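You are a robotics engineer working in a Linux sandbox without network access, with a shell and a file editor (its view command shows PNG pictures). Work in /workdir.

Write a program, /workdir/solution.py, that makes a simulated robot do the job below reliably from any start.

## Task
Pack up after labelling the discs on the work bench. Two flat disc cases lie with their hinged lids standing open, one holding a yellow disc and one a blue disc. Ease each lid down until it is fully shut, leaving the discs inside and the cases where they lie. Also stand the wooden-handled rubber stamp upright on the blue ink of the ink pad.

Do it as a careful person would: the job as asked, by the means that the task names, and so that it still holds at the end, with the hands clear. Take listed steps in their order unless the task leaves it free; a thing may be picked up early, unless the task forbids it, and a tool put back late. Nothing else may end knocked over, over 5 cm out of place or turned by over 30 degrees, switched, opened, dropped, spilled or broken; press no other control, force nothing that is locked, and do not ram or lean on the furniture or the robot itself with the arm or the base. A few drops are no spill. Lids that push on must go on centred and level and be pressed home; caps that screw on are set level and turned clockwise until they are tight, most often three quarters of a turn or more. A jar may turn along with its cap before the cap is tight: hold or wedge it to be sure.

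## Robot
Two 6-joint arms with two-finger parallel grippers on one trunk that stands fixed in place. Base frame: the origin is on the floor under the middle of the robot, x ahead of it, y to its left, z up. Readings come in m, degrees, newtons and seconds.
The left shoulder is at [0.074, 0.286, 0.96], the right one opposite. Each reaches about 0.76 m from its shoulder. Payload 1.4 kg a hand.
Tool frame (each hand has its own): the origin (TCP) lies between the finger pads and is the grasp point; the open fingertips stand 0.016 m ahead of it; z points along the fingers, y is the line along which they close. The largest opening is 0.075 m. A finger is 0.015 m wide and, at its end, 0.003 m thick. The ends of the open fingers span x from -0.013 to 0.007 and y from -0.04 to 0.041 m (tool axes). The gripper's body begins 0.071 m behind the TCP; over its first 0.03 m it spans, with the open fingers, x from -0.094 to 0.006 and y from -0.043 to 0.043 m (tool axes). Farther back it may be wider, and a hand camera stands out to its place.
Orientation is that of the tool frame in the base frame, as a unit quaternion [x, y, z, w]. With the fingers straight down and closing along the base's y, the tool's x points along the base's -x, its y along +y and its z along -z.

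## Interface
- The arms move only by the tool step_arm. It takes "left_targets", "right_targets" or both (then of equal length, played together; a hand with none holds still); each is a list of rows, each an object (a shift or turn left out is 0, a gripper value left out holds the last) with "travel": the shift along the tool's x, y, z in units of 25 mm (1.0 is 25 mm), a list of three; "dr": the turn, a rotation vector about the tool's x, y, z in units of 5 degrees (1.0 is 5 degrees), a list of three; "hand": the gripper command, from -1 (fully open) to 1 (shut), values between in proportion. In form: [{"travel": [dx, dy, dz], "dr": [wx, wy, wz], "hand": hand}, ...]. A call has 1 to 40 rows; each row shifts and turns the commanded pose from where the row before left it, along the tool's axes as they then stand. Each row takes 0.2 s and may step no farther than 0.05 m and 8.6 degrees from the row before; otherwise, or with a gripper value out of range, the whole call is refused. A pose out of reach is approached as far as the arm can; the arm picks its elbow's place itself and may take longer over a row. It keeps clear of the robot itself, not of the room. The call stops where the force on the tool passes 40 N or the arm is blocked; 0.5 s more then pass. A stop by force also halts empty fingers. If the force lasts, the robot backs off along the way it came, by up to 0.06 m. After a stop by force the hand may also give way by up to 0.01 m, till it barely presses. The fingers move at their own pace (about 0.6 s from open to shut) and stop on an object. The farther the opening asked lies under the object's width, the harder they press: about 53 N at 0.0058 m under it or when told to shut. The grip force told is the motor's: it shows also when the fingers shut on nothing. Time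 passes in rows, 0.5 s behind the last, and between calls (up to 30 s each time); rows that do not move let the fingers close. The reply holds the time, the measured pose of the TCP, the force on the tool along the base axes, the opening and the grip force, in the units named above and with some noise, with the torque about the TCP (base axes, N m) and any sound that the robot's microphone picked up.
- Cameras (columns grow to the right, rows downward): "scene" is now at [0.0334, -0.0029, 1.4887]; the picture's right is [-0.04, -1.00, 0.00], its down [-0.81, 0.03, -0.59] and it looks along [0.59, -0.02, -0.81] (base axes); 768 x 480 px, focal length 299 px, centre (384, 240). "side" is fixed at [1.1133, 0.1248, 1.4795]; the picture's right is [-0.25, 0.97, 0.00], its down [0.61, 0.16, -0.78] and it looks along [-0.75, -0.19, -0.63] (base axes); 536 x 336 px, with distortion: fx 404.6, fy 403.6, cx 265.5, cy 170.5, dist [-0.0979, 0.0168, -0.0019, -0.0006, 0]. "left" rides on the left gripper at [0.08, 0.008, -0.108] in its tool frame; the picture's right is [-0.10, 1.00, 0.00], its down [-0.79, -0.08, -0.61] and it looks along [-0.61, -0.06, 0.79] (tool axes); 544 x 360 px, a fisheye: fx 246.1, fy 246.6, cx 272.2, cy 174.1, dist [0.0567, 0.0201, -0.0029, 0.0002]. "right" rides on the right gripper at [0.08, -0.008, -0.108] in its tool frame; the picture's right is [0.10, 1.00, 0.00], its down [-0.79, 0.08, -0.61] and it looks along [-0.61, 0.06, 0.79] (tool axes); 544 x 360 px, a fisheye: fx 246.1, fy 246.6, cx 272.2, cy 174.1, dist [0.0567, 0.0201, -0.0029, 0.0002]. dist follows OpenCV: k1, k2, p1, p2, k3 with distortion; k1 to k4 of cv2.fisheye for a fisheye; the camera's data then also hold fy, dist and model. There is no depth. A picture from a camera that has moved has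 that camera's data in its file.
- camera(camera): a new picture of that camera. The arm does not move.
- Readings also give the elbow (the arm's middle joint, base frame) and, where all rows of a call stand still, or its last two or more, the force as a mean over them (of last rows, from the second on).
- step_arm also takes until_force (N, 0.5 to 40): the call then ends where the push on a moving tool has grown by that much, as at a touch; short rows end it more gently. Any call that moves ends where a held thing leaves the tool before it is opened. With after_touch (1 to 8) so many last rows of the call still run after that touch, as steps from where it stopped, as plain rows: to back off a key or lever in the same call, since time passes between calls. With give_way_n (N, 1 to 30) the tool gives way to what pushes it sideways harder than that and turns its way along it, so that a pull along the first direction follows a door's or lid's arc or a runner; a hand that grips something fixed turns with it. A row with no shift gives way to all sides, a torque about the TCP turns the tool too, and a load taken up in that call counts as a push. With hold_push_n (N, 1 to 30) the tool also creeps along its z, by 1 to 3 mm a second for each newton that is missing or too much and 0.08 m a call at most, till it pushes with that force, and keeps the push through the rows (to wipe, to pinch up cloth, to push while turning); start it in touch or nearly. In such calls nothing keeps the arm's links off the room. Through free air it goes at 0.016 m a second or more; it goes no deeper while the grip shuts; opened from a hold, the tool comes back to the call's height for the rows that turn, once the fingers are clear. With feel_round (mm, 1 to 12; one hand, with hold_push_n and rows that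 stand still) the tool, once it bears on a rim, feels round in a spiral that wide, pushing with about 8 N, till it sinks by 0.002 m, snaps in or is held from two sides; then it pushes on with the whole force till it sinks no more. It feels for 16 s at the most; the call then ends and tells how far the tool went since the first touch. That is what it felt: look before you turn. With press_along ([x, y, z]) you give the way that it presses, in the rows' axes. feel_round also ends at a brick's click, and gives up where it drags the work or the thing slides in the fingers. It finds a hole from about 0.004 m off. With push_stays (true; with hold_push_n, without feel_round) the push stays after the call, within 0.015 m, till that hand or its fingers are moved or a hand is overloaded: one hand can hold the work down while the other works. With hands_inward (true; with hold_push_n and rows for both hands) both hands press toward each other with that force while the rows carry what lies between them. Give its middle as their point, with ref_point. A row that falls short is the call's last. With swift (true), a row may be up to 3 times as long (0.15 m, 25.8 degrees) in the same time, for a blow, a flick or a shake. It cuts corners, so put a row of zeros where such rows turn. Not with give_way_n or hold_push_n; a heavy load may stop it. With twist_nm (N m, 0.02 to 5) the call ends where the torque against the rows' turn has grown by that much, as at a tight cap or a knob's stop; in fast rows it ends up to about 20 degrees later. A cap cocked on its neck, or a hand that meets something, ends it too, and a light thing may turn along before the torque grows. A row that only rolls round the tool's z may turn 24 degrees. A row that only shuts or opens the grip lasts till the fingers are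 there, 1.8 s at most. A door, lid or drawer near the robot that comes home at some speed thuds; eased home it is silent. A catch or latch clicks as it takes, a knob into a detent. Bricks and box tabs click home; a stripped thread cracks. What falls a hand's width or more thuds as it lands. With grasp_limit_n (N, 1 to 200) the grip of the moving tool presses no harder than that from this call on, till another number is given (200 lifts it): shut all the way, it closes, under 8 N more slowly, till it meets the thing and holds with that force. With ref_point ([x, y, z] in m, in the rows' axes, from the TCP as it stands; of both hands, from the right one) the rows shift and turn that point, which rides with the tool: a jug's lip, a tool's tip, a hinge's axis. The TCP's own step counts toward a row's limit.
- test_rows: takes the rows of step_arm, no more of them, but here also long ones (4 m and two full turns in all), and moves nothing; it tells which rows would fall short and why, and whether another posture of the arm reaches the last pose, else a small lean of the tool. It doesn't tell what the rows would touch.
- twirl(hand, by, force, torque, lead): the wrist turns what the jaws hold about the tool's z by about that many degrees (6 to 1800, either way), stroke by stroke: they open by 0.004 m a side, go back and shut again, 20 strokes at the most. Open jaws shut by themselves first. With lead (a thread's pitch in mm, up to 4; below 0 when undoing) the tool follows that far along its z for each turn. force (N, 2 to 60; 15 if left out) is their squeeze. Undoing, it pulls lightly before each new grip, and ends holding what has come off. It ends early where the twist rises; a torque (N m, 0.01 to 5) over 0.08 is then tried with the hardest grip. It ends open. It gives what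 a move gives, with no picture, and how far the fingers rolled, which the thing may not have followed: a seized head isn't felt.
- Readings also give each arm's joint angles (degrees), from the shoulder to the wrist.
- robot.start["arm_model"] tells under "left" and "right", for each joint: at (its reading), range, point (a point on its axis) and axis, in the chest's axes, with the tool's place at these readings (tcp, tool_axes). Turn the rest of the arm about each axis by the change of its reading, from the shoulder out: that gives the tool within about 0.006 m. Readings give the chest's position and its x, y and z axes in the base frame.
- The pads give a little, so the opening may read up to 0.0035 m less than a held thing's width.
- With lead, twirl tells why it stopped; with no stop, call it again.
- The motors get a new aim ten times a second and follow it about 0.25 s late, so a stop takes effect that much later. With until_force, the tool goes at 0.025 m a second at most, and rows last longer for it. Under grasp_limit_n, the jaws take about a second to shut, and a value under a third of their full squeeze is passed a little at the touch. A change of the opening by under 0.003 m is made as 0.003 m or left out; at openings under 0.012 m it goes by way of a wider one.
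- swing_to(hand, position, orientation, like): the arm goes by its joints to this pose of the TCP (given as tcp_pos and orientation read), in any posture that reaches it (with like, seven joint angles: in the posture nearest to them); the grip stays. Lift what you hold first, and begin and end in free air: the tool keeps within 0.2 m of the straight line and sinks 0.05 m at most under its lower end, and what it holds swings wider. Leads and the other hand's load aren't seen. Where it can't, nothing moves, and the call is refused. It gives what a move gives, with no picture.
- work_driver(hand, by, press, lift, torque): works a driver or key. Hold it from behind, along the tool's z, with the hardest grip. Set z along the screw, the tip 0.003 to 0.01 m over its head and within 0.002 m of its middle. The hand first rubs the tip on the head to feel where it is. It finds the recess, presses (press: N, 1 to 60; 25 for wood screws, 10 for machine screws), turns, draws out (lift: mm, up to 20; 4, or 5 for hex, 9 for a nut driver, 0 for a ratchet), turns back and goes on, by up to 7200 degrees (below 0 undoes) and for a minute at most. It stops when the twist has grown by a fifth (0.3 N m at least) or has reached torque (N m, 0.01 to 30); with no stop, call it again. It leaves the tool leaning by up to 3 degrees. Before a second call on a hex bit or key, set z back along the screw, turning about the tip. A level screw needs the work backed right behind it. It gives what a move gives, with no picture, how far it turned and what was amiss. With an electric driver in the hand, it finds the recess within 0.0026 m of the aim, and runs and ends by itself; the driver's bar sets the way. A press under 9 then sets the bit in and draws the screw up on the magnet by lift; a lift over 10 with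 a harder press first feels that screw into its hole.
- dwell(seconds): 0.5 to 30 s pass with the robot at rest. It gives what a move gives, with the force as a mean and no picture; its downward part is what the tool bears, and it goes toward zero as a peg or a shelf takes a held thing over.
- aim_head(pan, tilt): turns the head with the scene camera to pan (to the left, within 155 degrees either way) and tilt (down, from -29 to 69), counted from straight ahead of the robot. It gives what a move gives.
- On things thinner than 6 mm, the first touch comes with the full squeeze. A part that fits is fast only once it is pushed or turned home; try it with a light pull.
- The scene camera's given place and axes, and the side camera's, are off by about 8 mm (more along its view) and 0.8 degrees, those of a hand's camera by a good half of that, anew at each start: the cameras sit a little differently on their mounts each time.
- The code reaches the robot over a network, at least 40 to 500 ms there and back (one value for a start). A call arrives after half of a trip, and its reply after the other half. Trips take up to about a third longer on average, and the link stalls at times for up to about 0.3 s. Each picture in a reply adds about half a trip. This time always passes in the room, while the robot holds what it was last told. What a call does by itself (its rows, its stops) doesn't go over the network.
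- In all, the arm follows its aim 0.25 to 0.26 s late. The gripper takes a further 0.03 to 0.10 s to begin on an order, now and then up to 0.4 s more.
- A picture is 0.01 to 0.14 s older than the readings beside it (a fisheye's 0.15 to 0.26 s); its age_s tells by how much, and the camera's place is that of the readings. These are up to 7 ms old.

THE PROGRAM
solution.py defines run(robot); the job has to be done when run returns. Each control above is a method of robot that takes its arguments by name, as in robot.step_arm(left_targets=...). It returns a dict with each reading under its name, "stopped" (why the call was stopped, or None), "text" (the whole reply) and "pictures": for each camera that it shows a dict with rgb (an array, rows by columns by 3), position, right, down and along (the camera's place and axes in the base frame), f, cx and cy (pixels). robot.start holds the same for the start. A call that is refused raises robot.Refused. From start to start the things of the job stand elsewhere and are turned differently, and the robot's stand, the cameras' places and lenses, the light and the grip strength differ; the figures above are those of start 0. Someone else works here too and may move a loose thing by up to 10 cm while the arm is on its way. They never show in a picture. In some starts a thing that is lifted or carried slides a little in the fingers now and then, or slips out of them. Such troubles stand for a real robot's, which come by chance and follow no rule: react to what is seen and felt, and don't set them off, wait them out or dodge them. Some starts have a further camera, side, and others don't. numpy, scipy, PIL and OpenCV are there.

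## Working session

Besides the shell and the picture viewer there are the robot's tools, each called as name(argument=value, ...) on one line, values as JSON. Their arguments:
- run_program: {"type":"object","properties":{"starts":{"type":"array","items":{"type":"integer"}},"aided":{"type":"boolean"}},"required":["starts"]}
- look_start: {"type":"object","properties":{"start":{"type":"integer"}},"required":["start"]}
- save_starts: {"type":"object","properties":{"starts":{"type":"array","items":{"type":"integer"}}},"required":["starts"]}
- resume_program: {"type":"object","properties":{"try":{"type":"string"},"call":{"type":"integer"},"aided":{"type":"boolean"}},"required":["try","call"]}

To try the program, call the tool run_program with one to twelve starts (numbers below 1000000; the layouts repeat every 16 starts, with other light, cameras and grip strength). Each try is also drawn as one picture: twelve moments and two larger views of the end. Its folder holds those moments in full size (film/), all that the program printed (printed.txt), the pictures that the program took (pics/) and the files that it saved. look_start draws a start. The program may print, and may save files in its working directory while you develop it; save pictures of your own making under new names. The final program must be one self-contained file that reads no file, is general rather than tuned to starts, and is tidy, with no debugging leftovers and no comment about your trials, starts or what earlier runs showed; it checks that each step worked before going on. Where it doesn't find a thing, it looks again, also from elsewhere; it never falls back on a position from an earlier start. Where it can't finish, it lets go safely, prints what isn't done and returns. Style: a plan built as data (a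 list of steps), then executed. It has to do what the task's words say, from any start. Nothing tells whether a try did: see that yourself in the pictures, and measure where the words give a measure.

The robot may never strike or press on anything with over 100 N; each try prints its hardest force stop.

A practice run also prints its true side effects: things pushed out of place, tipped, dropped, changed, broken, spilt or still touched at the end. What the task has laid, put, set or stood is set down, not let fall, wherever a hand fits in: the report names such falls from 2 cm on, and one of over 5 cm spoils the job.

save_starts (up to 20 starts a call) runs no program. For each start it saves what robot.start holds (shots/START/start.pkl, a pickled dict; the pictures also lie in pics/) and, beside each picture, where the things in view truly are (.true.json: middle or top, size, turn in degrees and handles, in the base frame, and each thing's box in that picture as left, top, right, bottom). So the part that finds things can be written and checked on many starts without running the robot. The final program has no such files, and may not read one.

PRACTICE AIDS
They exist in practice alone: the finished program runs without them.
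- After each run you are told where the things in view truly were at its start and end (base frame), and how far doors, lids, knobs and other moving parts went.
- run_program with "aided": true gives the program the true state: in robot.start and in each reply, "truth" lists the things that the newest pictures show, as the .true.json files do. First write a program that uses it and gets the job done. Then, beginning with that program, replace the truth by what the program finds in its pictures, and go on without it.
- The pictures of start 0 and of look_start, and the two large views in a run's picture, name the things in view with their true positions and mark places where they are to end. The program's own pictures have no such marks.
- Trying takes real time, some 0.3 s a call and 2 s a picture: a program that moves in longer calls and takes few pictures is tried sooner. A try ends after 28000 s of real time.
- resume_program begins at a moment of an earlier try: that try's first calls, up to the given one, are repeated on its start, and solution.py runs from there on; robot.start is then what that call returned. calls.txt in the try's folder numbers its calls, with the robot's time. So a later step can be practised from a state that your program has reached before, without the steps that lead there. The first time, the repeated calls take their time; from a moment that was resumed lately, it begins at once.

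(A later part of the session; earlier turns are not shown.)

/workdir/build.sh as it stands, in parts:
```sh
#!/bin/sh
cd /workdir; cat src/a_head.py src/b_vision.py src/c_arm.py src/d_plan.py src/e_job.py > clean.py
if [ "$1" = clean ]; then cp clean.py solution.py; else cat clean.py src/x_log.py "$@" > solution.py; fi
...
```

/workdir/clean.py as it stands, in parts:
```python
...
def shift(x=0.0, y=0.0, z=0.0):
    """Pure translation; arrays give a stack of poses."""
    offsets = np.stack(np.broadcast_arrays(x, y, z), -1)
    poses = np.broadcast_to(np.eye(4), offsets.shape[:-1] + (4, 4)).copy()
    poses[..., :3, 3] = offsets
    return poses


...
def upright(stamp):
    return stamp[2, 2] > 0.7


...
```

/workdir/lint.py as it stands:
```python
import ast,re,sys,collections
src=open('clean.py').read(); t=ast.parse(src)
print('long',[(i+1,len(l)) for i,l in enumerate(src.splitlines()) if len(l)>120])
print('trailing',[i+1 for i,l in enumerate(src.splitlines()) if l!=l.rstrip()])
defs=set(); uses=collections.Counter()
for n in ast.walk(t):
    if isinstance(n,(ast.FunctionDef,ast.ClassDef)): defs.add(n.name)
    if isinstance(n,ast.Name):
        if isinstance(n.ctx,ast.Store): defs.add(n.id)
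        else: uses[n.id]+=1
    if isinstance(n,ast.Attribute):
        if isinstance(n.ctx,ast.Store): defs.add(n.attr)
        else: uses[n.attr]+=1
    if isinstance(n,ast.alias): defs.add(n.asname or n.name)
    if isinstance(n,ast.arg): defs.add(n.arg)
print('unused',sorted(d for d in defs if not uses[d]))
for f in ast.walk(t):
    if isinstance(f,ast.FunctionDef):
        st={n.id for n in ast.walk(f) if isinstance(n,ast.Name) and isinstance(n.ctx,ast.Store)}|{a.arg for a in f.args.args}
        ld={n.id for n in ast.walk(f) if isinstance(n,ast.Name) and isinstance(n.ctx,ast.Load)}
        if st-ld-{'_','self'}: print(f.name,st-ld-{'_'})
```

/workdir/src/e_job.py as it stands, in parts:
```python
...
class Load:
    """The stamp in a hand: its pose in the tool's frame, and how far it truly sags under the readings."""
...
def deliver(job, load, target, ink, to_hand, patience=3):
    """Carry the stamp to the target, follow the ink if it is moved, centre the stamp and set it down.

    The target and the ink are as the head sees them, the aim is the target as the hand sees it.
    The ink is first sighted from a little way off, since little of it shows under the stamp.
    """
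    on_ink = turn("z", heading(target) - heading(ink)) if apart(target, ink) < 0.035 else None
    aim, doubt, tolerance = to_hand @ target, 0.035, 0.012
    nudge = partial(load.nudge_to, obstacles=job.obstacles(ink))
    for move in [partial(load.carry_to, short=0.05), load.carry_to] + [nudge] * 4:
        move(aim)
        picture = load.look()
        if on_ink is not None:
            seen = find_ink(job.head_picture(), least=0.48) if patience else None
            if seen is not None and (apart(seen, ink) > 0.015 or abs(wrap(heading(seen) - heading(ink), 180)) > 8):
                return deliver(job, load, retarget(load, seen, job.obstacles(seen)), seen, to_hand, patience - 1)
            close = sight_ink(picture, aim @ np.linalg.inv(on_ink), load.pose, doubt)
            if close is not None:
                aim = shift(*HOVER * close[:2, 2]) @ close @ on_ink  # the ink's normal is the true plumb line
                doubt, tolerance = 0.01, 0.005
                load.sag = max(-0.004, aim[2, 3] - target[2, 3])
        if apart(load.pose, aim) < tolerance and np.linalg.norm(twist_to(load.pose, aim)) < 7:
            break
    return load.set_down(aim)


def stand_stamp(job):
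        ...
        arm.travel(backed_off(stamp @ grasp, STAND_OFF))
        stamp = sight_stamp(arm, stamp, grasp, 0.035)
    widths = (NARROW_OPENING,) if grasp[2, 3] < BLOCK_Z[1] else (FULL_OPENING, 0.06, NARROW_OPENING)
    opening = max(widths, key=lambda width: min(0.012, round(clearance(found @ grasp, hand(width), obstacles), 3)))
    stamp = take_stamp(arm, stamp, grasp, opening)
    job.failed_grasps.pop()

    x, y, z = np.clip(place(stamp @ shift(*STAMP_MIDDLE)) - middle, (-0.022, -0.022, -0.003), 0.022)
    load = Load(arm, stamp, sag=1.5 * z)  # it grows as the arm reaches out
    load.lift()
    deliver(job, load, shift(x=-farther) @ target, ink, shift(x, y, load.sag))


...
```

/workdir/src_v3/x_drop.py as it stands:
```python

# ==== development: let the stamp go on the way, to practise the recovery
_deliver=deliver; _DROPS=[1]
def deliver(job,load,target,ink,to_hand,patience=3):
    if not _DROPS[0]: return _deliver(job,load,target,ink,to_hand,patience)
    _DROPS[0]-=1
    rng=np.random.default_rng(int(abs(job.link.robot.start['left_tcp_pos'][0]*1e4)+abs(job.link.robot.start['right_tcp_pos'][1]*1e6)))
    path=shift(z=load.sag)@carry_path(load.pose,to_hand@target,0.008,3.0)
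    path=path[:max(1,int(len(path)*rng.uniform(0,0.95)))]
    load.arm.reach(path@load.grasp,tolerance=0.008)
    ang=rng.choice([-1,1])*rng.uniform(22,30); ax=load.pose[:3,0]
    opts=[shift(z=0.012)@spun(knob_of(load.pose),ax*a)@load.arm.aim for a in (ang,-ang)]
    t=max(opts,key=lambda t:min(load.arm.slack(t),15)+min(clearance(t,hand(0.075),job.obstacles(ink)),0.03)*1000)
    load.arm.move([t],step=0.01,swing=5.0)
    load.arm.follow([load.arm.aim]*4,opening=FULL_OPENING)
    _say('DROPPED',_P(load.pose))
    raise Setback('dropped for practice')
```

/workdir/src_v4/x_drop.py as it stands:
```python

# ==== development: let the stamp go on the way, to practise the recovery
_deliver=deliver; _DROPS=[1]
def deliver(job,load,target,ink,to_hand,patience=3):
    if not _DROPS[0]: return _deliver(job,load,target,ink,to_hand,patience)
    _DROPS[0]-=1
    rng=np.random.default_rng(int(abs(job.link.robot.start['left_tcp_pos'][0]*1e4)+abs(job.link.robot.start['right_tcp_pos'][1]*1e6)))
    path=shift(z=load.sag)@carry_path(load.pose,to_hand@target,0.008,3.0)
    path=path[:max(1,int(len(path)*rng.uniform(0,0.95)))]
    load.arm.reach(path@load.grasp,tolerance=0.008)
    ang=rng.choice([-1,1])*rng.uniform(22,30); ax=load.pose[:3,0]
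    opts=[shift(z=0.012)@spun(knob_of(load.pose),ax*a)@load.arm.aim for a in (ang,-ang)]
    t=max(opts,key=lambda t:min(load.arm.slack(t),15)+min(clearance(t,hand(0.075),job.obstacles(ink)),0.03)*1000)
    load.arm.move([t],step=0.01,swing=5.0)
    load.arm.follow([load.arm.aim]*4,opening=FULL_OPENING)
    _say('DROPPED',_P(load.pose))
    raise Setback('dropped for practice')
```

```bash
cd /workdir && python3 - <<'E'
p='src/e_job.py'; s=open(p).read()
old='''                load.sag = max(-0.004, aim[2, 3] - target[2, 3])
'''
new='''                load.sag = max(-0.004, aim[2, 3] - target[2, 3])
            elif doubt > 0.01:  # a stamp that hangs too low hides the ink
                aim, load.sag = shift(z=0.01) @ aim, load.sag + 0.01
'''
assert old in s
s=s.replace(old,new)
old='''    load = Load(arm, stamp, sag=1.5 * z)  # it grows as the arm reaches out
'''
new='''    # The sag grows as the arm reaches out, and the posture for a lying stamp shows little of it.
    load = Load(arm, stamp, sag=1.5 * (z if upright(stamp) else max(z, 0.008)))
'''
assert old in s
s=s.replace(old,new)
open(p,'w').write(s)
E
./build.sh src/x_drop.py; python3 lint.py; sed -n '/^def deliver/,/^def stamp_is_on_ink/p' src/e_job.py
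```

```text
1416 solution.py
long []
trailing []
unused ['_', '__init__']
def deliver(job, load, target, ink, to_hand, patience=3):
    """Carry the stamp to the target, follow the ink if it is moved, centre the stamp and set it down.

    The target and the ink are as the head sees them, the aim is the target as the hand sees it.
    The ink is first sighted from a little way off, since little of it shows under the stamp.
    """
    on_ink = turn("z", heading(target) - heading(ink)) if apart(target, ink) < 0.035 else None
    aim, doubt, tolerance = to_hand @ target, 0.035, 0.012
    nudge = partial(load.nudge_to, obstacles=job.obstacles(ink))
    for move in [partial(load.carry_to, short=0.05), load.carry_to] + [nudge] * 4:
        move(aim)
        picture = load.look()
        if on_ink is not None:
            seen = find_ink(job.head_picture(), least=0.48) if patience else None
            if seen is not None and (apart(seen, ink) > 0.015 or abs(wrap(heading(seen) - heading(ink), 180)) > 8):
                return deliver(job, load, retarget(load, seen, job.obstacles(seen)), seen, to_hand, patience - 1)
            close = sight_ink(picture, aim @ np.linalg.inv(on_ink), load.pose, doubt)
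            if close is not None:
                aim = shift(*HOVER * close[:2, 2]) @ close @ on_ink  # the ink's normal is the true plumb line
                doubt, tolerance = 0.01, 0.005
                load.sag = max(-0.004, aim[2, 3] - target[2, 3])
            elif doubt > 0.01:  # a stamp that hangs too low hides the ink
                aim, load.sag = shift(z=0.01) @ aim, load.sag + 0.01
        if apart(load.pose, aim) < tolerance and np.linalg.norm(twist_to(load.pose, aim)) < 7:
            break
    return load.set_down(aim)


def stand_stamp(job):
    """Take the stamp and stand it on the ink, or set it down on the way there."""
    picture = job.head_picture()
    if job.before_stamp is None:
        job.before_stamp = picture
    else:
        picture.compare(job.before_stamp)
    ink = job.find("the ink", find_ink, picture)
    obstacles = job.obstacles(ink)
    plan = partial(plan_stamp_move, arms=job.arms, ink=ink, obstacles=obstacles, failed=list(job.failed_grasps))
    found = job.find("the stamp", partial(find_stamp, things=obstacles), picture)
    middle = place(found @ shift(*STAMP_MIDDLE))
    arm, grasp, _, _ = plan(job.arms, found)
    job.failed_grasps.append(found @ grasp)  # until the stamp is in the hand
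    arm.travel(backed_off(found @ grasp, STAND_OFF), opening=FULL_OPENING)
    arm.reach([arm.aim], tolerance=0.005)

    stamp = sight_stamp(arm, found, grasp, 0.035, (-24, -16, -8, 0, 8, 16, 24))
    found = resting(stamp, np.r_[middle[:2], lowest(found)])
    farther = np.clip(stamp[0, 3] - found[0, 3], 0.0, 0.022)  # than the head sees it, and so is the ink
    _, grasp, target, _ = plan([arm], found, ink=shift(x=farther) @ ink)
    job.failed_grasps[-1] = found @ grasp
    if np.linalg.norm(twist_to(arm.aim, stamp @ grasp)) > 25:
        arm.travel(backed_off(stamp @ grasp, STAND_OFF))
        stamp = sight_stamp(arm, stamp, grasp, 0.035)
    widths = (NARROW_OPENING,) if grasp[2, 3] < BLOCK_Z[1] else (FULL_OPENING, 0.06, NARROW_OPENING)
    opening = max(widths, key=lambda width: min(0.012, round(clearance(found @ grasp, hand(width), obstacles), 3)))
    stamp = take_stamp(arm, stamp, grasp, opening)
    job.failed_grasps.pop()

    x, y, z = np.clip(place(stamp @ shift(*STAMP_MIDDLE)) - middle, (-0.022, -0.022, -0.003), 0.022)
    # The sag grows as the arm reaches out, and the posture for a lying stamp shows little of it.
    load = Load(arm, stamp, sag=1.5 * (z if upright(stamp) else max(z, 0.008)))
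    load.lift()
    deliver(job, load, shift(x=-farther) @ target, ink, shift(x, y, load.sag))


def stamp_is_on_ink(job):
```

run_program(starts=[244,248,249,250,251,252,253,254,255,260], aided=true)

```text
start 244: the program ran to its end; ended at 580 s after 239 calls; force stops 0; side effects: none; picture: runs/034_start244/film.png
truly, at the start (base frame, m): mix disc case lid middle [0.5, -0.297, 0.833], turned to 100.0 degrees (shut 0.0, open 170.0); backup disc case lid middle [0.5, 0.053, 0.833], turned to 100.0 degrees (shut 0.0, open 170.0); rubber stamp middle [0.345, 0.082, 0.799], turned 171.0 degrees; ink pad top [0.69, -0.042, 0.774], turned 82.0 degrees; backup disc middle [0.5, 0.13, 0.765], turned -180.0 degrees; backup disc case middle [0.5, 0.122, 0.764], turned -180.0 degrees; mix disc case middle [0.5, -0.228, 0.764], turned -180.0 degrees; mix disc middle [0.5, -0.22, 0.765], turned -180.0 degrees
truly, at the end (base frame, m): mix disc case lid middle [0.5, -0.222, 0.77], turned to -0.0 degrees (shut 0.0, open 170.0); backup disc case lid middle [0.5, 0.129, 0.77], turned to -0.0 degrees (shut 0.0, open 170.0); rubber stamp middle [0.688, -0.042, 0.813], turned 76.0 degrees; ink pad top [0.692, -0.04, 0.774], turned 81.0 degrees; mix disc case middle [0.5, -0.228, 0.764], turned 180.0 degrees; mix disc middle [0.5, -0.22, 0.765], turned 180.0 degrees; track sheet middle [0.58, 0.39, 0.76], turned -86.0 degrees
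truly, parts that move: mix disc case lid turns from 0 (shut) to 170 (open) degrees: 100 at the start, -0 to 100 on the way, -0 at the end; backup disc case lid turns from 0 (shut) to 170 (open) degrees: 100 at the start, -0 to 100 on the way, -0 at the end; desk fan speed dial turns from 0 (shut) to 120 (open) degrees: 0 at the start, 0 to 0 on the way, 0 at the end; desk fan vanes turns from 0 (shut) to 180 (open) degrees: -0 at the start, -0 to -0 on the way, -0 at the end; kitchen scale tare button slides from 0 (shut) to 2 (open) mm: -0 at the start, -0 to -0 on the way, -0 at the end; spray bottle trigger turns from 0 (shut) to 20 (open) degrees: -0 at the start, -0 to -0 on the way, -0 at the end
Setback: dropped for practice
Setback: the right arm was stopped: stopped in row 15 (right hand): the held thing left the tool; the commanded pose is now the measured one
Setback: the stamp is not where it was
Setback: the right arm was stopped: stopped in row 26 (right hand): the held thing left the tool; the commanded pose is now the measured one
Setback: the right arm was stopped: stopped in row 3 (right hand): the held thing left the tool; the commanded pose is now the measured one
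Both cases are shut and the stamp stands on the ink.

start 248: the program ran to its end; ended at 315 s after 149 calls; force stops 0; side effects: none; picture: runs/034_start248/film.png
truly, at the start (base frame, m): mix disc case lid middle [0.5, -0.297, 0.833], turned to 100.0 degrees (shut 0.0, open 170.0); backup disc case lid middle [0.5, 0.053, 0.833], turned to 100.0 degrees (shut 0.0, open 170.0); rubber stamp middle [0.399, -0.096, 0.799], turned 81.0 degrees; ink pad top [0.521, -0.056, 0.774], turned -82.0 degrees; backup disc case middle [0.5, 0.122, 0.764], turned -180.0 degrees; backup disc middle [0.5, 0.13, 0.765], turned -180.0 degrees; ink pad middle [0.557, -0.051, 0.768], turned -82.0 degrees; mix disc middle [0.5, -0.22, 0.765], turned -180.0 degrees; mix disc case middle [0.5, -0.228, 0.764], turned -180.0 degrees
truly, at the end (base frame, m): mix disc case lid middle [0.5, -0.222, 0.77], turned to -0.0 degrees (shut 0.0, open 170.0); backup disc case lid middle [0.5, 0.129, 0.77], turned to -0.0 degrees (shut 0.0, open 170.0); rubber stamp middle [0.532, -0.053, 0.813], turned -84.0 degrees; ink pad top [0.526, -0.053, 0.774], turned -83.0 degrees; mix disc case middle [0.5, -0.228, 0.764], turned -180.0 degrees; mix disc middle [0.5, -0.22, 0.765], turned -180.0 degrees; track sheet middle [0.58, 0.39, 0.76], turned -86.0 degrees
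truly, parts that move: mix disc case lid turns from 0 (shut) to 170 (open) degrees: 100 at the start, -0 to 100 on the way, -0 at the end; backup disc case lid turns from 0 (shut) to 170 (open) degrees: 100 at the start, -0 to 100 on the way, -0 at the end; desk fan vanes turns from 0 (shut) to 180 (open) degrees: -0 at the start, -0 to -0 on the way, -0 at the end; desk fan speed dial turns from 0 (shut) to 120 (open) degrees: 0 at the start, 0 to 0 on the way, 0 at the end; kitchen scale tare button slides from 0 (shut) to 2 (open) mm: -0 at the start, -0 to -0 on the way, -0 at the end
Setback: dropped for practice
Both cases are shut and the stamp stands on the ink.

start 249: the program ran to its end; ended at 311 s after 143 calls; force stops 0; side effects: none; picture: runs/034_start249/film.png
truly, at the start (base frame, m): mix disc case lid middle [0.5, -0.297, 0.833], turned to 100.0 degrees (shut 0.0, open 170.0); backup disc case lid middle [0.5, 0.053, 0.833], turned to 100.0 degrees (shut 0.0, open 170.0); rubber stamp middle [0.394, 0.007, 0.799], turned 120.0 degrees; ink pad top [0.683, -0.052, 0.774], turned 73.0 degrees; backup disc case middle [0.5, 0.122, 0.764], turned -180.0 degrees; backup disc middle [0.5, 0.13, 0.765], turned -180.0 degrees; mix disc case middle [0.5, -0.228, 0.764], turned -180.0 degrees; mix disc middle [0.5, -0.22, 0.765], turned -180.0 degrees
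truly, at the end (base frame, m): mix disc case lid middle [0.5, -0.221, 0.77], turned to -0.0 degrees (shut 0.0, open 170.0); backup disc case lid middle [0.5, 0.129, 0.77], turned to -0.0 degrees (shut 0.0, open 170.0); rubber stamp middle [0.693, -0.054, 0.813], turned 77.0 degrees; ink pad top [0.685, -0.052, 0.774], turned 73.0 degrees; mix disc case middle [0.5, -0.228, 0.764], turned -180.0 degrees; track sheet middle [0.58, 0.39, 0.76], turned -86.0 degrees; mix disc middle [0.5, -0.22, 0.765], turned -180.0 degrees
truly, parts that move: mix disc case lid turns from 0 (shut) to 170 (open) degrees: 100 at the start, -0 to 100 on the way, -0 at the end; backup disc case lid turns from 0 (shut) to 170 (open) degrees: 100 at the start, -0 to 100 on the way, -0 at the end; desk fan vanes turns from 0 (shut) to 180 (open) degrees: -0 at the start, -0 to -0 on the way, -0 at the end; desk fan speed dial turns from 0 (shut) to 120 (open) degrees: 0 at the start, 0 to 0 on the way, 0 at the end; kitchen scale tare button slides from 0 (shut) to 2 (open) mm: -0 at the start, -0 to -0 on the way, -0 at the end; spray bottle trigger turns from 0 (shut) to 20 (open) degrees: -0 at the start, -0 to -0 on the way, -0 at the end
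Setback: dropped for practice
Both cases are shut and the stamp stands on the ink.

start 250: the program ran to its end; ended at 206 s after 93 calls; force stops 0; side effects: none; picture: runs/034_start250/film.png
truly, at the start (base frame, m): mix disc case lid middle [0.5, -0.297, 0.833], turned to 100.0 degrees (shut 0.0, open 170.0); backup disc case lid middle [0.5, 0.053, 0.833], turned to 100.0 degrees (shut 0.0, open 170.0); rubber stamp middle [0.342, 0.072, 0.799], turned 8.0 degrees; ink pad top [0.542, -0.025, 0.774], turned -141.0 degrees; backup disc middle [0.5, 0.13, 0.765], turned -180.0 degrees; backup disc case middle [0.5, 0.122, 0.764], turned -180.0 degrees; ink pad middle [0.565, -0.053, 0.768], turned -141.0 degrees; mix disc case middle [0.5, -0.228, 0.764], turned -180.0 degrees; mix disc middle [0.5, -0.22, 0.765], turned -180.0 degrees
truly, at the end (base frame, m): mix disc case lid middle [0.5, -0.222, 0.77], turned to -0.0 degrees (shut 0.0, open 170.0); backup disc case lid middle [0.5, 0.128, 0.77], turned to -0.0 degrees (shut 0.0, open 170.0); rubber stamp middle [0.542, -0.027, 0.813], turned 41.0 degrees; ink pad top [0.542, -0.026, 0.774], turned -140.0 degrees; mix disc case middle [0.5, -0.228, 0.764], turned -180.0 degrees; mix disc middle [0.5, -0.22, 0.765], turned -180.0 degrees; track sheet middle [0.58, 0.39, 0.76], turned -86.0 degrees
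truly, parts that move: mix disc case lid turns from 0 (shut) to 170 (open) degrees: 100 at the start, -0 to 100 on the way, -0 at the end; backup disc case lid turns from 0 (shut) to 170 (open) degrees: 100 at the start, -0 to 100 on the way, -0 at the end; desk fan vanes turns from 0 (shut) to 180 (open) degrees: -0 at the start, -0 to -0 on the way, -0 at the end; desk fan speed dial turns from 0 (shut) to 120 (open) degrees: 0 at the start, 0 to 0 on the way, 0 at the end; kitchen scale tare button slides from 0 (shut) to 2 (open) mm: -0 at the start, -0 to -0 on the way, -0 at the end
Setback: dropped for practice
Both cases are shut and the stamp stands on the ink.

start 251: the program ran to its end; ended at 310 s after 149 calls; force stops 0; side effects: none; picture: runs/034_start251/film.png
truly, at the start (base frame, m): mix disc case lid middle [0.5, -0.247, 0.833], turned to 100.0 degrees (shut 0.0, open 170.0); backup disc case lid middle [0.5, 0.103, 0.833], turned to 100.0 degrees (shut 0.0, open 170.0); rubber stamp middle [0.284, -0.008, 0.799], turned -99.0 degrees; ink pad top [0.66, -0.081, 0.774], turned -48.0 degrees; backup disc middle [0.5, 0.18, 0.765], turned -180.0 degrees; backup disc case middle [0.5, 0.172, 0.764], turned -180.0 degrees; mix disc case middle [0.5, -0.178, 0.764], turned -180.0 degrees; mix disc middle [0.5, -0.17, 0.765], turned -180.0 degrees
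truly, at the end (base frame, m): mix disc case lid middle [0.5, -0.172, 0.77], turned to -0.0 degrees (shut 0.0, open 170.0); backup disc case lid middle [0.5, 0.178, 0.77], turned to -0.0 degrees (shut 0.0, open 170.0); rubber stamp middle [0.667, -0.084, 0.813], turned -48.0 degrees; ink pad top [0.662, -0.081, 0.774], turned -48.0 degrees; track sheet middle [0.58, 0.44, 0.76], turned -86.0 degrees; mix disc case middle [0.5, -0.178, 0.764], turned -180.0 degrees
truly, parts that move: mix disc case lid turns from 0 (shut) to 170 (open) degrees: 100 at the start, -0 to 100 on the way, -0 at the end; backup disc case lid turns from 0 (shut) to 170 (open) degrees: 100 at the start, -0 to 100 on the way, -0 at the end; desk fan vanes turns from 0 (shut) to 180 (open) degrees: -0 at the start, -0 to -0 on the way, -0 at the end; desk fan speed dial turns from 0 (shut) to 120 (open) degrees: 0 at the start, 0 to 0 on the way, 0 at the end; kitchen scale tare button slides from 0 (shut) to 2 (open) mm: -0 at the start, -0 to -0 on the way, -0 at the end; spray bottle trigger turns from 0 (shut) to 20 (open) degrees: -0 at the start, -0 to -0 on the way, -0 at the end
Setback: dropped for practice
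Both cases are shut and the stamp stands on the ink.

start 252: the program ran to its end; ended at 879 s after 387 calls; force stops 1, the hardest at 41 N; side effects: none; picture: runs/034_start252/film.png
truly, at the start (base frame, m): mix disc case lid middle [0.5, -0.247, 0.833], turned to 100.0 degrees (shut 0.0, open 170.0); backup disc case lid middle [0.5, 0.103, 0.833], turned to 100.0 degrees (shut 0.0, open 170.0); rubber stamp middle [0.417, 0.052, 0.799], turned 86.0 degrees; ink pad top [0.687, 0.027, 0.774], turned 31.0 degrees; backup disc middle [0.5, 0.18, 0.765], turned -180.0 degrees; backup disc case middle [0.5, 0.172, 0.764], turned -180.0 degrees; mix disc case middle [0.5, -0.178, 0.764], turned -180.0 degrees; mix disc middle [0.5, -0.17, 0.765], turned -180.0 degrees
truly, at the end (base frame, m): mix disc case lid middle [0.5, -0.172, 0.77], turned to -0.0 degrees (shut 0.0, open 170.0); backup disc case lid middle [0.5, 0.178, 0.77], turned to -0.0 degrees (shut 0.0, open 170.0); rubber stamp middle [0.691, 0.033, 0.813], turned 23.0 degrees; ink pad top [0.689, 0.027, 0.774], turned 30.0 degrees; track sheet middle [0.58, 0.44, 0.76], turned -86.0 degrees
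truly, parts that move: mix disc case lid turns from 0 (shut) to 170 (open) degrees: 100 at the start, -0 to 100 on the way, -0 at the end; backup disc case lid turns from 0 (shut) to 170 (open) degrees: 100 at the start, -0 to 100 on the way, -0 at the end; desk fan vanes turns from 0 (shut) to 180 (open) degrees: -0 at the start, -0 to -0 on the way, -0 at the end; desk fan speed dial turns from 0 (shut) to 120 (open) degrees: 0 at the start, 0 to 0 on the way, 0 at the end; kitchen scale tare button slides from 0 (shut) to 2 (open) mm: -0 at the start, -0 to -0 on the way, -0 at the end; spray bottle trigger turns from 0 (shut) to 20 (open) degrees: -0 at the start, -0 to -0 on the way, -0 at the end
Setback: dropped for practice
Setback: the right arm fell short
Setback: the hand has met something on its way to the stamp
Setback: the left arm fell short
Setback: the right arm was stopped: stopped in row 7 (right hand): the force on the tool passed its limit at 41 N (the readings are from after the stop) (hand on the other arm); the commanded pose is now the measured one
Setback: the left arm fell short
Setback: the left arm fell short
Setback: the right arm fell short
Both cases are shut and the stamp stands on the ink.

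start 253: the program ran to its end; ended at 458 s after 206 calls; force stops 0; side effects: none; picture: runs/034_start253/film.png
truly, at the start (base frame, m): mix disc case lid middle [0.55, -0.297, 0.833], turned to 100.0 degrees (shut 0.0, open 170.0); backup disc case lid middle [0.55, 0.053, 0.833], turned to 100.0 degrees (shut 0.0, open 170.0); rubber stamp middle [0.363, -0.058, 0.799], turned -168.0 degrees; ink pad top [0.637, -0.025, 0.774], turned 106.0 degrees; backup disc case middle [0.55, 0.122, 0.764], turned -180.0 degrees; backup disc middle [0.55, 0.13, 0.765], turned -180.0 degrees; ink pad middle [0.602, -0.035, 0.768], turned 106.0 degrees
truly, at the end (base frame, m): mix disc case lid middle [0.55, -0.221, 0.77], turned to -0.0 degrees (shut 0.0, open 170.0); backup disc case lid middle [0.55, 0.128, 0.77], turned to -0.0 degrees (shut 0.0, open 170.0); rubber stamp middle [0.641, -0.023, 0.813], turned -73.0 degrees; ink pad top [0.639, -0.024, 0.774], turned 106.0 degrees
truly, parts that move: mix disc case lid turns from 0 (shut) to 170 (open) degrees: 100 at the start, -0 to 100 on the way, -0 at the end; backup disc case lid turns from 0 (shut) to 170 (open) degrees: 100 at the start, -0 to 100 on the way, -0 at the end; desk fan vanes turns from 0 (shut) to 180 (open) degrees: -0 at the start, -0 to -0 on the way, -0 at the end; desk fan speed dial turns from 0 (shut) to 120 (open) degrees: 0 at the start, 0 to 0 on the way, 0 at the end; kitchen scale tare button slides from 0 (shut) to 2 (open) mm: -0 at the start, -0 to -0 on the way, -0 at the end; spray bottle trigger turns from 0 (shut) to 20 (open) degrees: -0 at the start, -0 to -0 on the way, -0 at the end
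Setback: dropped for practice
Setback: the stamp is not where it was
Both cases are shut and the stamp stands on the ink.

start 254: the program ran to its end; ended at 223 s after 95 calls; force stops 0; side effects: none; picture: runs/034_start254/film.png
truly, at the start (base frame, m): mix disc case lid middle [0.5, -0.297, 0.833], turned to 100.0 degrees (shut 0.0, open 170.0); backup disc case lid middle [0.5, 0.053, 0.833], turned to 100.0 degrees (shut 0.0, open 170.0); rubber stamp middle [0.433, -0.017, 0.799], turned -70.0 degrees; ink pad top [0.571, -0.071, 0.774], turned -87.0 degrees; mix disc middle [0.5, -0.22, 0.765], turned -180.0 degrees; mix disc case middle [0.5, -0.228, 0.764], turned -180.0 degrees; backup disc case middle [0.5, 0.122, 0.764], turned -180.0 degrees; backup disc middle [0.5, 0.13, 0.765], turned -180.0 degrees; ink pad middle [0.607, -0.069, 0.768], turned -87.0 degrees
truly, at the end (base frame, m): mix disc case lid middle [0.5, -0.222, 0.77], turned to -0.0 degrees (shut 0.0, open 170.0); backup disc case lid middle [0.5, 0.129, 0.77], turned to -0.0 degrees (shut 0.0, open 170.0); rubber stamp middle [0.579, -0.07, 0.813], turned 93.0 degrees; ink pad top [0.573, -0.072, 0.774], turned -88.0 degrees; mix disc case middle [0.5, -0.228, 0.764], turned 180.0 degrees; mix disc middle [0.5, -0.22, 0.765], turned 180.0 degrees; track sheet middle [0.58, 0.39, 0.76], turned -86.0 degrees
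truly, parts that move: mix disc case lid turns from 0 (shut) to 170 (open) degrees: 100 at the start, -0 to 100 on the way, -0 at the end; backup disc case lid turns from 0 (shut) to 170 (open) degrees: 100 at the start, -0 to 100 on the way, -0 at the end; desk fan vanes turns from 0 (shut) to 180 (open) degrees: -0 at the start, -0 to -0 on the way, -0 at the end; desk fan speed dial turns from 0 (shut) to 120 (open) degrees: 0 at the start, 0 to 0 on the way, 0 at the end; kitchen scale tare button slides from 0 (shut) to 2 (open) mm: -0 at the start, -0 to -0 on the way, -0 at the end; spray bottle trigger turns from 0 (shut) to 20 (open) degrees: -0 at the start, -0 to -0 on the way, -0 at the end
Setback: dropped for practice
Both cases are shut and the stamp stands on the ink.

start 255: the program ran to its end; ended at 619 s after 185 calls; force stops 0; side effects: stamp tipped; stamp was dropped, not set down; rubber stamp was let fall 7 cm into its place; picture: runs/034_start255/film.png
truly, at the start (base frame, m): mix disc case lid middle [0.5, -0.297, 0.833], turned to 100.0 degrees (shut 0.0, open 170.0); backup disc case lid middle [0.5, 0.053, 0.833], turned to 100.0 degrees (shut 0.0, open 170.0); rubber stamp middle [0.347, -0.053, 0.799], turned 147.0 degrees; ink pad top [0.627, -0.028, 0.774], turned -129.0 degrees; backup disc case middle [0.5, 0.122, 0.764], turned -180.0 degrees; backup disc middle [0.5, 0.13, 0.765], turned -180.0 degrees; mix disc case middle [0.5, -0.228, 0.764], turned -180.0 degrees; mix disc middle [0.5, -0.22, 0.765], turned -180.0 degrees
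truly, at the end (base frame, m): mix disc case lid middle [0.5, -0.221, 0.77], turned to -0.0 degrees (shut 0.0, open 170.0); backup disc case lid middle [0.5, 0.13, 0.77], turned to -0.0 degrees (shut 0.0, open 170.0); rubber stamp middle [0.515, 0.054, 0.788], turned -96.0 degrees; ink pad top [0.627, -0.028, 0.774], turned -129.0 degrees; mix disc case middle [0.5, -0.228, 0.764], turned 180.0 degrees; track sheet middle [0.58, 0.39, 0.76], turned -86.0 degrees; mix disc middle [0.5, -0.22, 0.765], turned 180.0 degrees
truly, parts that move: mix disc case lid turns from 0 (shut) to 170 (open) degrees: 100 at the start, -0 to 100 on the way, -0 at the end; backup disc case lid turns from 0 (shut) to 170 (open) degrees: 100 at the start, -0 to 100 on the way, -0 at the end; desk fan vanes turns from 0 (shut) to 180 (open) degrees: -0 at the start, -0 to -0 on the way, -0 at the end; desk fan speed dial turns from 0 (shut) to 120 (open) degrees: 0 at the start, 0 to 0 on the way, 0 at the end; kitchen scale tare button slides from 0 (shut) to 2 (open) mm: -0 at the start, -0 to -0 on the way, -0 at the end
Setback: dropped for practice
Setback: the stamp is not where it was
Setback: the fingers do not settle round the stamp
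Setback: the stamp is not where it was
Setback: the stamp is not where it was
Setback: the stamp is not where it was
Setback: the stamp is not where it was
Setback: the stamp is not where it was
Setback: the stamp is not where it was
Setback: the stamp is not where it was
Setback: the stamp is not where it was
Setback: the stamp is not where it was
Not done: stand the stamp on the ink

start 260: the program ran to its end; ended at 201 s after 109 calls; force stops 0; side effects: none; picture: runs/034_start260/film.png
truly, at the start (base frame, m): mix disc case lid middle [0.5, -0.297, 0.833], turned to 100.0 degrees (shut 0.0, open 170.0); backup disc case lid middle [0.5, 0.053, 0.833], turned to 100.0 degrees (shut 0.0, open 170.0); rubber stamp middle [0.345, 0.082, 0.799], turned 171.0 degrees; ink pad top [0.69, -0.042, 0.774], turned 82.0 degrees; backup disc case middle [0.5, 0.122, 0.764], turned -180.0 degrees; backup disc middle [0.5, 0.13, 0.765], turned -180.0 degrees; mix disc case middle [0.5, -0.228, 0.764], turned -180.0 degrees; mix disc middle [0.5, -0.22, 0.765], turned -180.0 degrees
truly, at the end (base frame, m): mix disc case lid middle [0.5, -0.221, 0.77], turned to -0.0 degrees (shut 0.0, open 170.0); backup disc case lid middle [0.5, 0.129, 0.77], turned to -0.0 degrees (shut 0.0, open 170.0); rubber stamp middle [0.705, -0.037, 0.813], turned -93.0 degrees; ink pad top [0.696, -0.04, 0.774], turned 83.0 degrees; mix disc case middle [0.5, -0.228, 0.764], turned 180.0 degrees; mix disc middle [0.5, -0.22, 0.765], turned 180.0 degrees; track sheet middle [0.58, 0.39, 0.76], turned -86.0 degrees
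truly, parts that move: mix disc case lid turns from 0 (shut) to 170 (open) degrees: 100 at the start, -0 to 100 on the way, -0 at the end; backup disc case lid turns from 0 (shut) to 170 (open) degrees: 100 at the start, -0 to 100 on the way, -0 at the end; desk fan speed dial turns from 0 (shut) to 120 (open) degrees: 0 at the start, 0 to 0 on the way, 0 at the end; desk fan vanes turns from 0 (shut) to 180 (open) degrees: -0 at the start, -0 to -0 on the way, -0 at the end; kitchen scale tare button slides from 0 (shut) to 2 (open) mm: -0 at the start, -0 to -0 on the way, -0 at the end; spray bottle trigger turns from 0 (shut) to 20 (open) degrees: -0 at the start, -0 to -0 on the way, -0 at the end
Setback: dropped for practice
Both cases are shut and the stamp stands on the ink.
```

```bash
cd /workdir && sed -n '12,200p' runs/034_start252/rep.txt | grep -v "find_ink\|stamp_matches\|on_ink\| look " | cut -c1-150 | head -60; cat aims.py
```

```text
   68 #27 plan_stamp_move left cost 2.6 tilt 60 -> (698 19 774 h30 l0)  [0.2s]
   80 #31 search_near 0.62 (424 48 766 h87 l2) plain d [-3.6  2.3  5.8] TRUE [0.417, 0.052, 0.821] tilt 0 [0.5s]
   80 #31 plan_stamp_move left cost 2.6 tilt 60 -> (698 19 774 h30 l0)  [0.1s]
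   83 #35 search_near 0.62 (420 50 766 h87 l0) plain d [-0.6 -1.   0.6] TRUE [0.417, 0.052, 0.821] tilt 0 [0.3s]
   87 #39 search_near 0.60 (426 53 763 h89 l3) plain d [ 2.9  3.1 -2.9] TRUE [0.417, 0.052, 0.821] tilt 0 [0.2s]
   92 #44 search_near 0.61 (421 50 764 h90 l0) plain d [-1.1 -3.   1.9] TRUE [0.417, 0.052, 0.821] tilt 0 [0.2s]
   93 #47 search_near 0.61 (421 49 764 h90 l0) plain d [-0.3 -0.4  0.1] TRUE [0.417, 0.052, 0.821] tilt 0 [0.2s]
   97 #48 take_stamp (421 49 764 h90 l0) droop [0.5 4.6 0. ] gap 0.0291 kit [-3.8 -0.1 -3.6] [1.5s]
  101 #52 search_near 0.56 (421 49 802 h92 l2) plain d [-1.3 -0.8 -0.1] TRUE [0.416, 0.05, 0.858] tilt 1 [0.4s]
  111 #56 DROPPED (602 16 825 h56 l24)
  120 #60 find_stamp (593 36 775 h-134 l90)  [11.6s]
  120 #60 plan_stamp_move right cost 30.1 BLOCK tilt -180 -> (490 -17 775 h-120 l90)  [7.6s]
  150 #64 search_near 0.48 (580 38 771 h-134 l89) plain d [-12.9   1.7  -4.1] TRUE [0.538, 0.084, 0.776] tilt 89 [0.5s]
  150 #64 plan_stamp_move right cost 30.1 BLOCK tilt -180 -> (490 -17 775 h-120 l90)  [8.1s]
  164 #70 search_near 0.50 (583 38 771 h-134 l90) plain d [2.9 0.5 1.2] TRUE [0.538, 0.084, 0.776] tilt 89 [0.2s]
  170 #76 search_near 0.47 (582 40 771 h-135 l90) plain d [-0.6  2.5 -0.2] TRUE [0.538, 0.084, 0.776] tilt 89 [0.2s]
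  175 #82 search_near 0.47 (584 43 772 h-134 l90) plain d [1.9 2.2 0.9] TRUE [0.538, 0.084, 0.776] tilt 89 [0.2s]
  180 #88 search_near 0.50 (585 44 771 h-132 l90) plain d [-0.9 -0.2 -2. ] TRUE [0.538, 0.084, 0.776] tilt 89 [0.3s]
  184 #89 take_stamp (585 44 772 h-132 l90) droop [0. 0. 0.] gap 0.0162 kit [-7.4 53.6 30.2] [1.0s]
  189 #94 search_near 0.58 (585 42 821 h-131 l89) plain d [-0.7 -2.3 -0.6] TRUE [0.538, 0.084, 0.825] tilt 89 [0.2s]
  195 #97 search_near 0.52 (461 -41 824 h-121 l89) plain d [-0.2 -0.6  0.3] TRUE [0.405, -0.006, 0.83] tilt 89 [0.2s]
  199 #101 search_near 0.51 (480 -12 825 h-123 l90) plain d [0.4 0.9 0.2] TRUE [0.427, 0.021, 0.829] tilt 90 [0.2s]
  225 #123 touch_down True [28.5 66.5] lag [ 3.1  2.4 12.1] [0.1s]
  234 #128 find_stamp (494 -9 775 h-123 l90)  [11.1s]
  234 #128 plan_stamp_move right cost 15.8 tilt 57 -> (510 0 760 h60 l0)  [5.3s]
  266 #133 search_near 0.62 (491 -7 777 h-121 l88) plain d [-3.   1.1  3.4] TRUE [0.435, 0.028, 0.776] tilt 89 [0.4s]
  266 #133 plan_stamp_move right cost 15.8 tilt 57 -> (510 0 760 h60 l0)  [5.7s]
  275 #137 search_near 0.61 (490 -6 778 h-120 l88) plain d [-1.6  1.1 -0.4] TRUE [0.435, 0.028, 0.776] tilt 89 [0.3s]
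  279 #141 search_near 0.62 (491 -5 776 h-121 l87) plain d [ 0.8  1.1 -2. ] TRUE [0.435, 0.028, 0.776] tilt 89 [0.2s]
  282 #145 search_near 0.63 (491 -4 775 h-121 l86) plain d [-0.3  1.1 -2.1] TRUE [0.435, 0.028, 0.776] tilt 89 [0.2s]
  286 #146 take_stamp (492 -4 779 h-121 l90) droop [0. 0. 0.] gap 0.0300 kit [-2.5 -1.5  3.2] [1.2s]
  292 #152 search_near 0.56 (493 -2 822 h-119 l86) plain d [-1.3 -0.7 -0.6] TRUE [0.435, 0.028, 0.823] tilt 89 [0.2s]
  301 #156 search_near 0.64 (485 29 831 h-95 l81) plain d [ 1.3 -0.1  0.9] TRUE [0.422, 0.039, 0.836] tilt 84 [0.2s]
  321 #161 search_near 0.54 (459 7 787 h-97 l85) plain d [ 0.1 -0.3 -0.7] TRUE [0.394, 0.019, 0.789] tilt 89 [0.3s]
  324 #165 search_near 0.54 (460 9 788 h-94 l83) plain d [ 0.4 -0.1 -0.3] TRUE [0.396, 0.018, 0.791] tilt 88 [0.2s]
  326 #169 search_near 0.55 (458 10 788 h-94 l83) plain d [-0.1  0.4 -0. ] TRUE [0.395, 0.018, 0.792] tilt 87 [0.2s]
  330 #173 search_near 0.58 (453 12 790 h-92 l83) plain d [0.2 0.6 0.2] TRUE [0.39, 0.018, 0.794] tilt 87 [0.2s]
  338 #177 search_near 0.63 (439 27 796 h-85 l84) plain d [-0.6  1.1  1.5] TRUE [0.376, 0.026, 0.796] tilt 87 [0.2s]
  349 #186 touch_down True [ 3. 19.] lag [-120.6   54.9  100.5] [0.0s]
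  356 #192 find_stamp None  [9.4s]
  356 #193 find_stamp None  [9.0s]
  379 #195 find_stamp None  [8.0s]
  389 #197 find_stamp None  [8.5s]
  389 #198 find_stamp (433 13 775 h-87 l90)  [8.0s]
  389 #198 plan_stamp_move left cost 29.6 BLOCK tilt -180 -> (440 18 775 h-60 l90)  [10.2s]
  423 #202 search_near 0.54 (443 14 776 h-84 l90) plain d [10.  -0.4  1.4] TRUE [0.382, 0.004, 0.776] tilt 89 [0.4s]
  423 #202 plan_stamp_move left cost 31.1 BLOCK tilt -180 -> (440 18 775 h-60 l90)  [9.2s]
  434 #203 take_stamp SETBACK the hand has met something on its way to the stamp
  451 #217 touch_down True [10. 60.] lag [-52.7  19.   35.7] [0.0s]
  471 #233 find_stamp None  [9.6s]
  484 #235 find_stamp None  [8.1s]
  494 #237 find_stamp None  [7.8s]
  504 #239 find_stamp None  [8.3s]
  504 #240 find_stamp (446 10 775 h-97 l90)  [8.1s]
  504 #240 plan_stamp_move right cost 27.6 BLOCK tilt -180 -> (440 -17 775 h-120 l90)  [9.8s]
  533 #241   !! step_arm stopped in row 7 (right hand): the force on the tool passed its limit at 41 N (the readings are from after the stop) (hand on
  550 #256 find_stamp None  [10.0s]
  564 #258 find_stamp (339 94 760 h159 l0)  [8.4s]
  564 #258 plan_stamp_move left cost 0.5 tilt 60 -> (685 35 774 h-150 l0)  [0.3s]
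  587 #265 find_stamp (458 -2 775 h-100 l90)  [9.3s]
import sys,pickle,numpy as np
from clean import *
np.set_printoptions(precision=1,suppress=True,linewidth=200)
L=pickle.load(open(f'runs/{sys.argv[1]}/log.pkl','rb')); a,b=int(sys.argv[2]),int(sys.argv[3])
class R: pass
r=R(); r.start=L[0][2]; link=Link(r); arms={s:Arm(link,s) for s in('left','right')}
for i,(n,k,rep) in enumerate(L):
    if n=='note': continue
    link.readings.update(rep)
    for s,arm in arms.items():
        if f'{s}_targets' in k:
            for row in k[f'{s}_targets']:
                c=shift(*np.array(row['travel'])*0.025); c[:3,:3]=Rotation.from_rotvec(np.array(row['dr'])*5,degrees=True).as_matrix(); arm.aim=arm.aim@c
            if rep['stopped']: arm.aim=arm.pose
            if a<=i<=b: print(i,s[0],len(k[f'{s}_targets']),'aim',1000*place(arm.aim),'lag',1000*(place(arm.pose)-place(arm.aim)),'jaim',arm.joints(arm.aim),'jlag',arm.joints(arm.pose)-arm.joints(arm.aim),'F',np.array(rep[f'{s}_force']))
```

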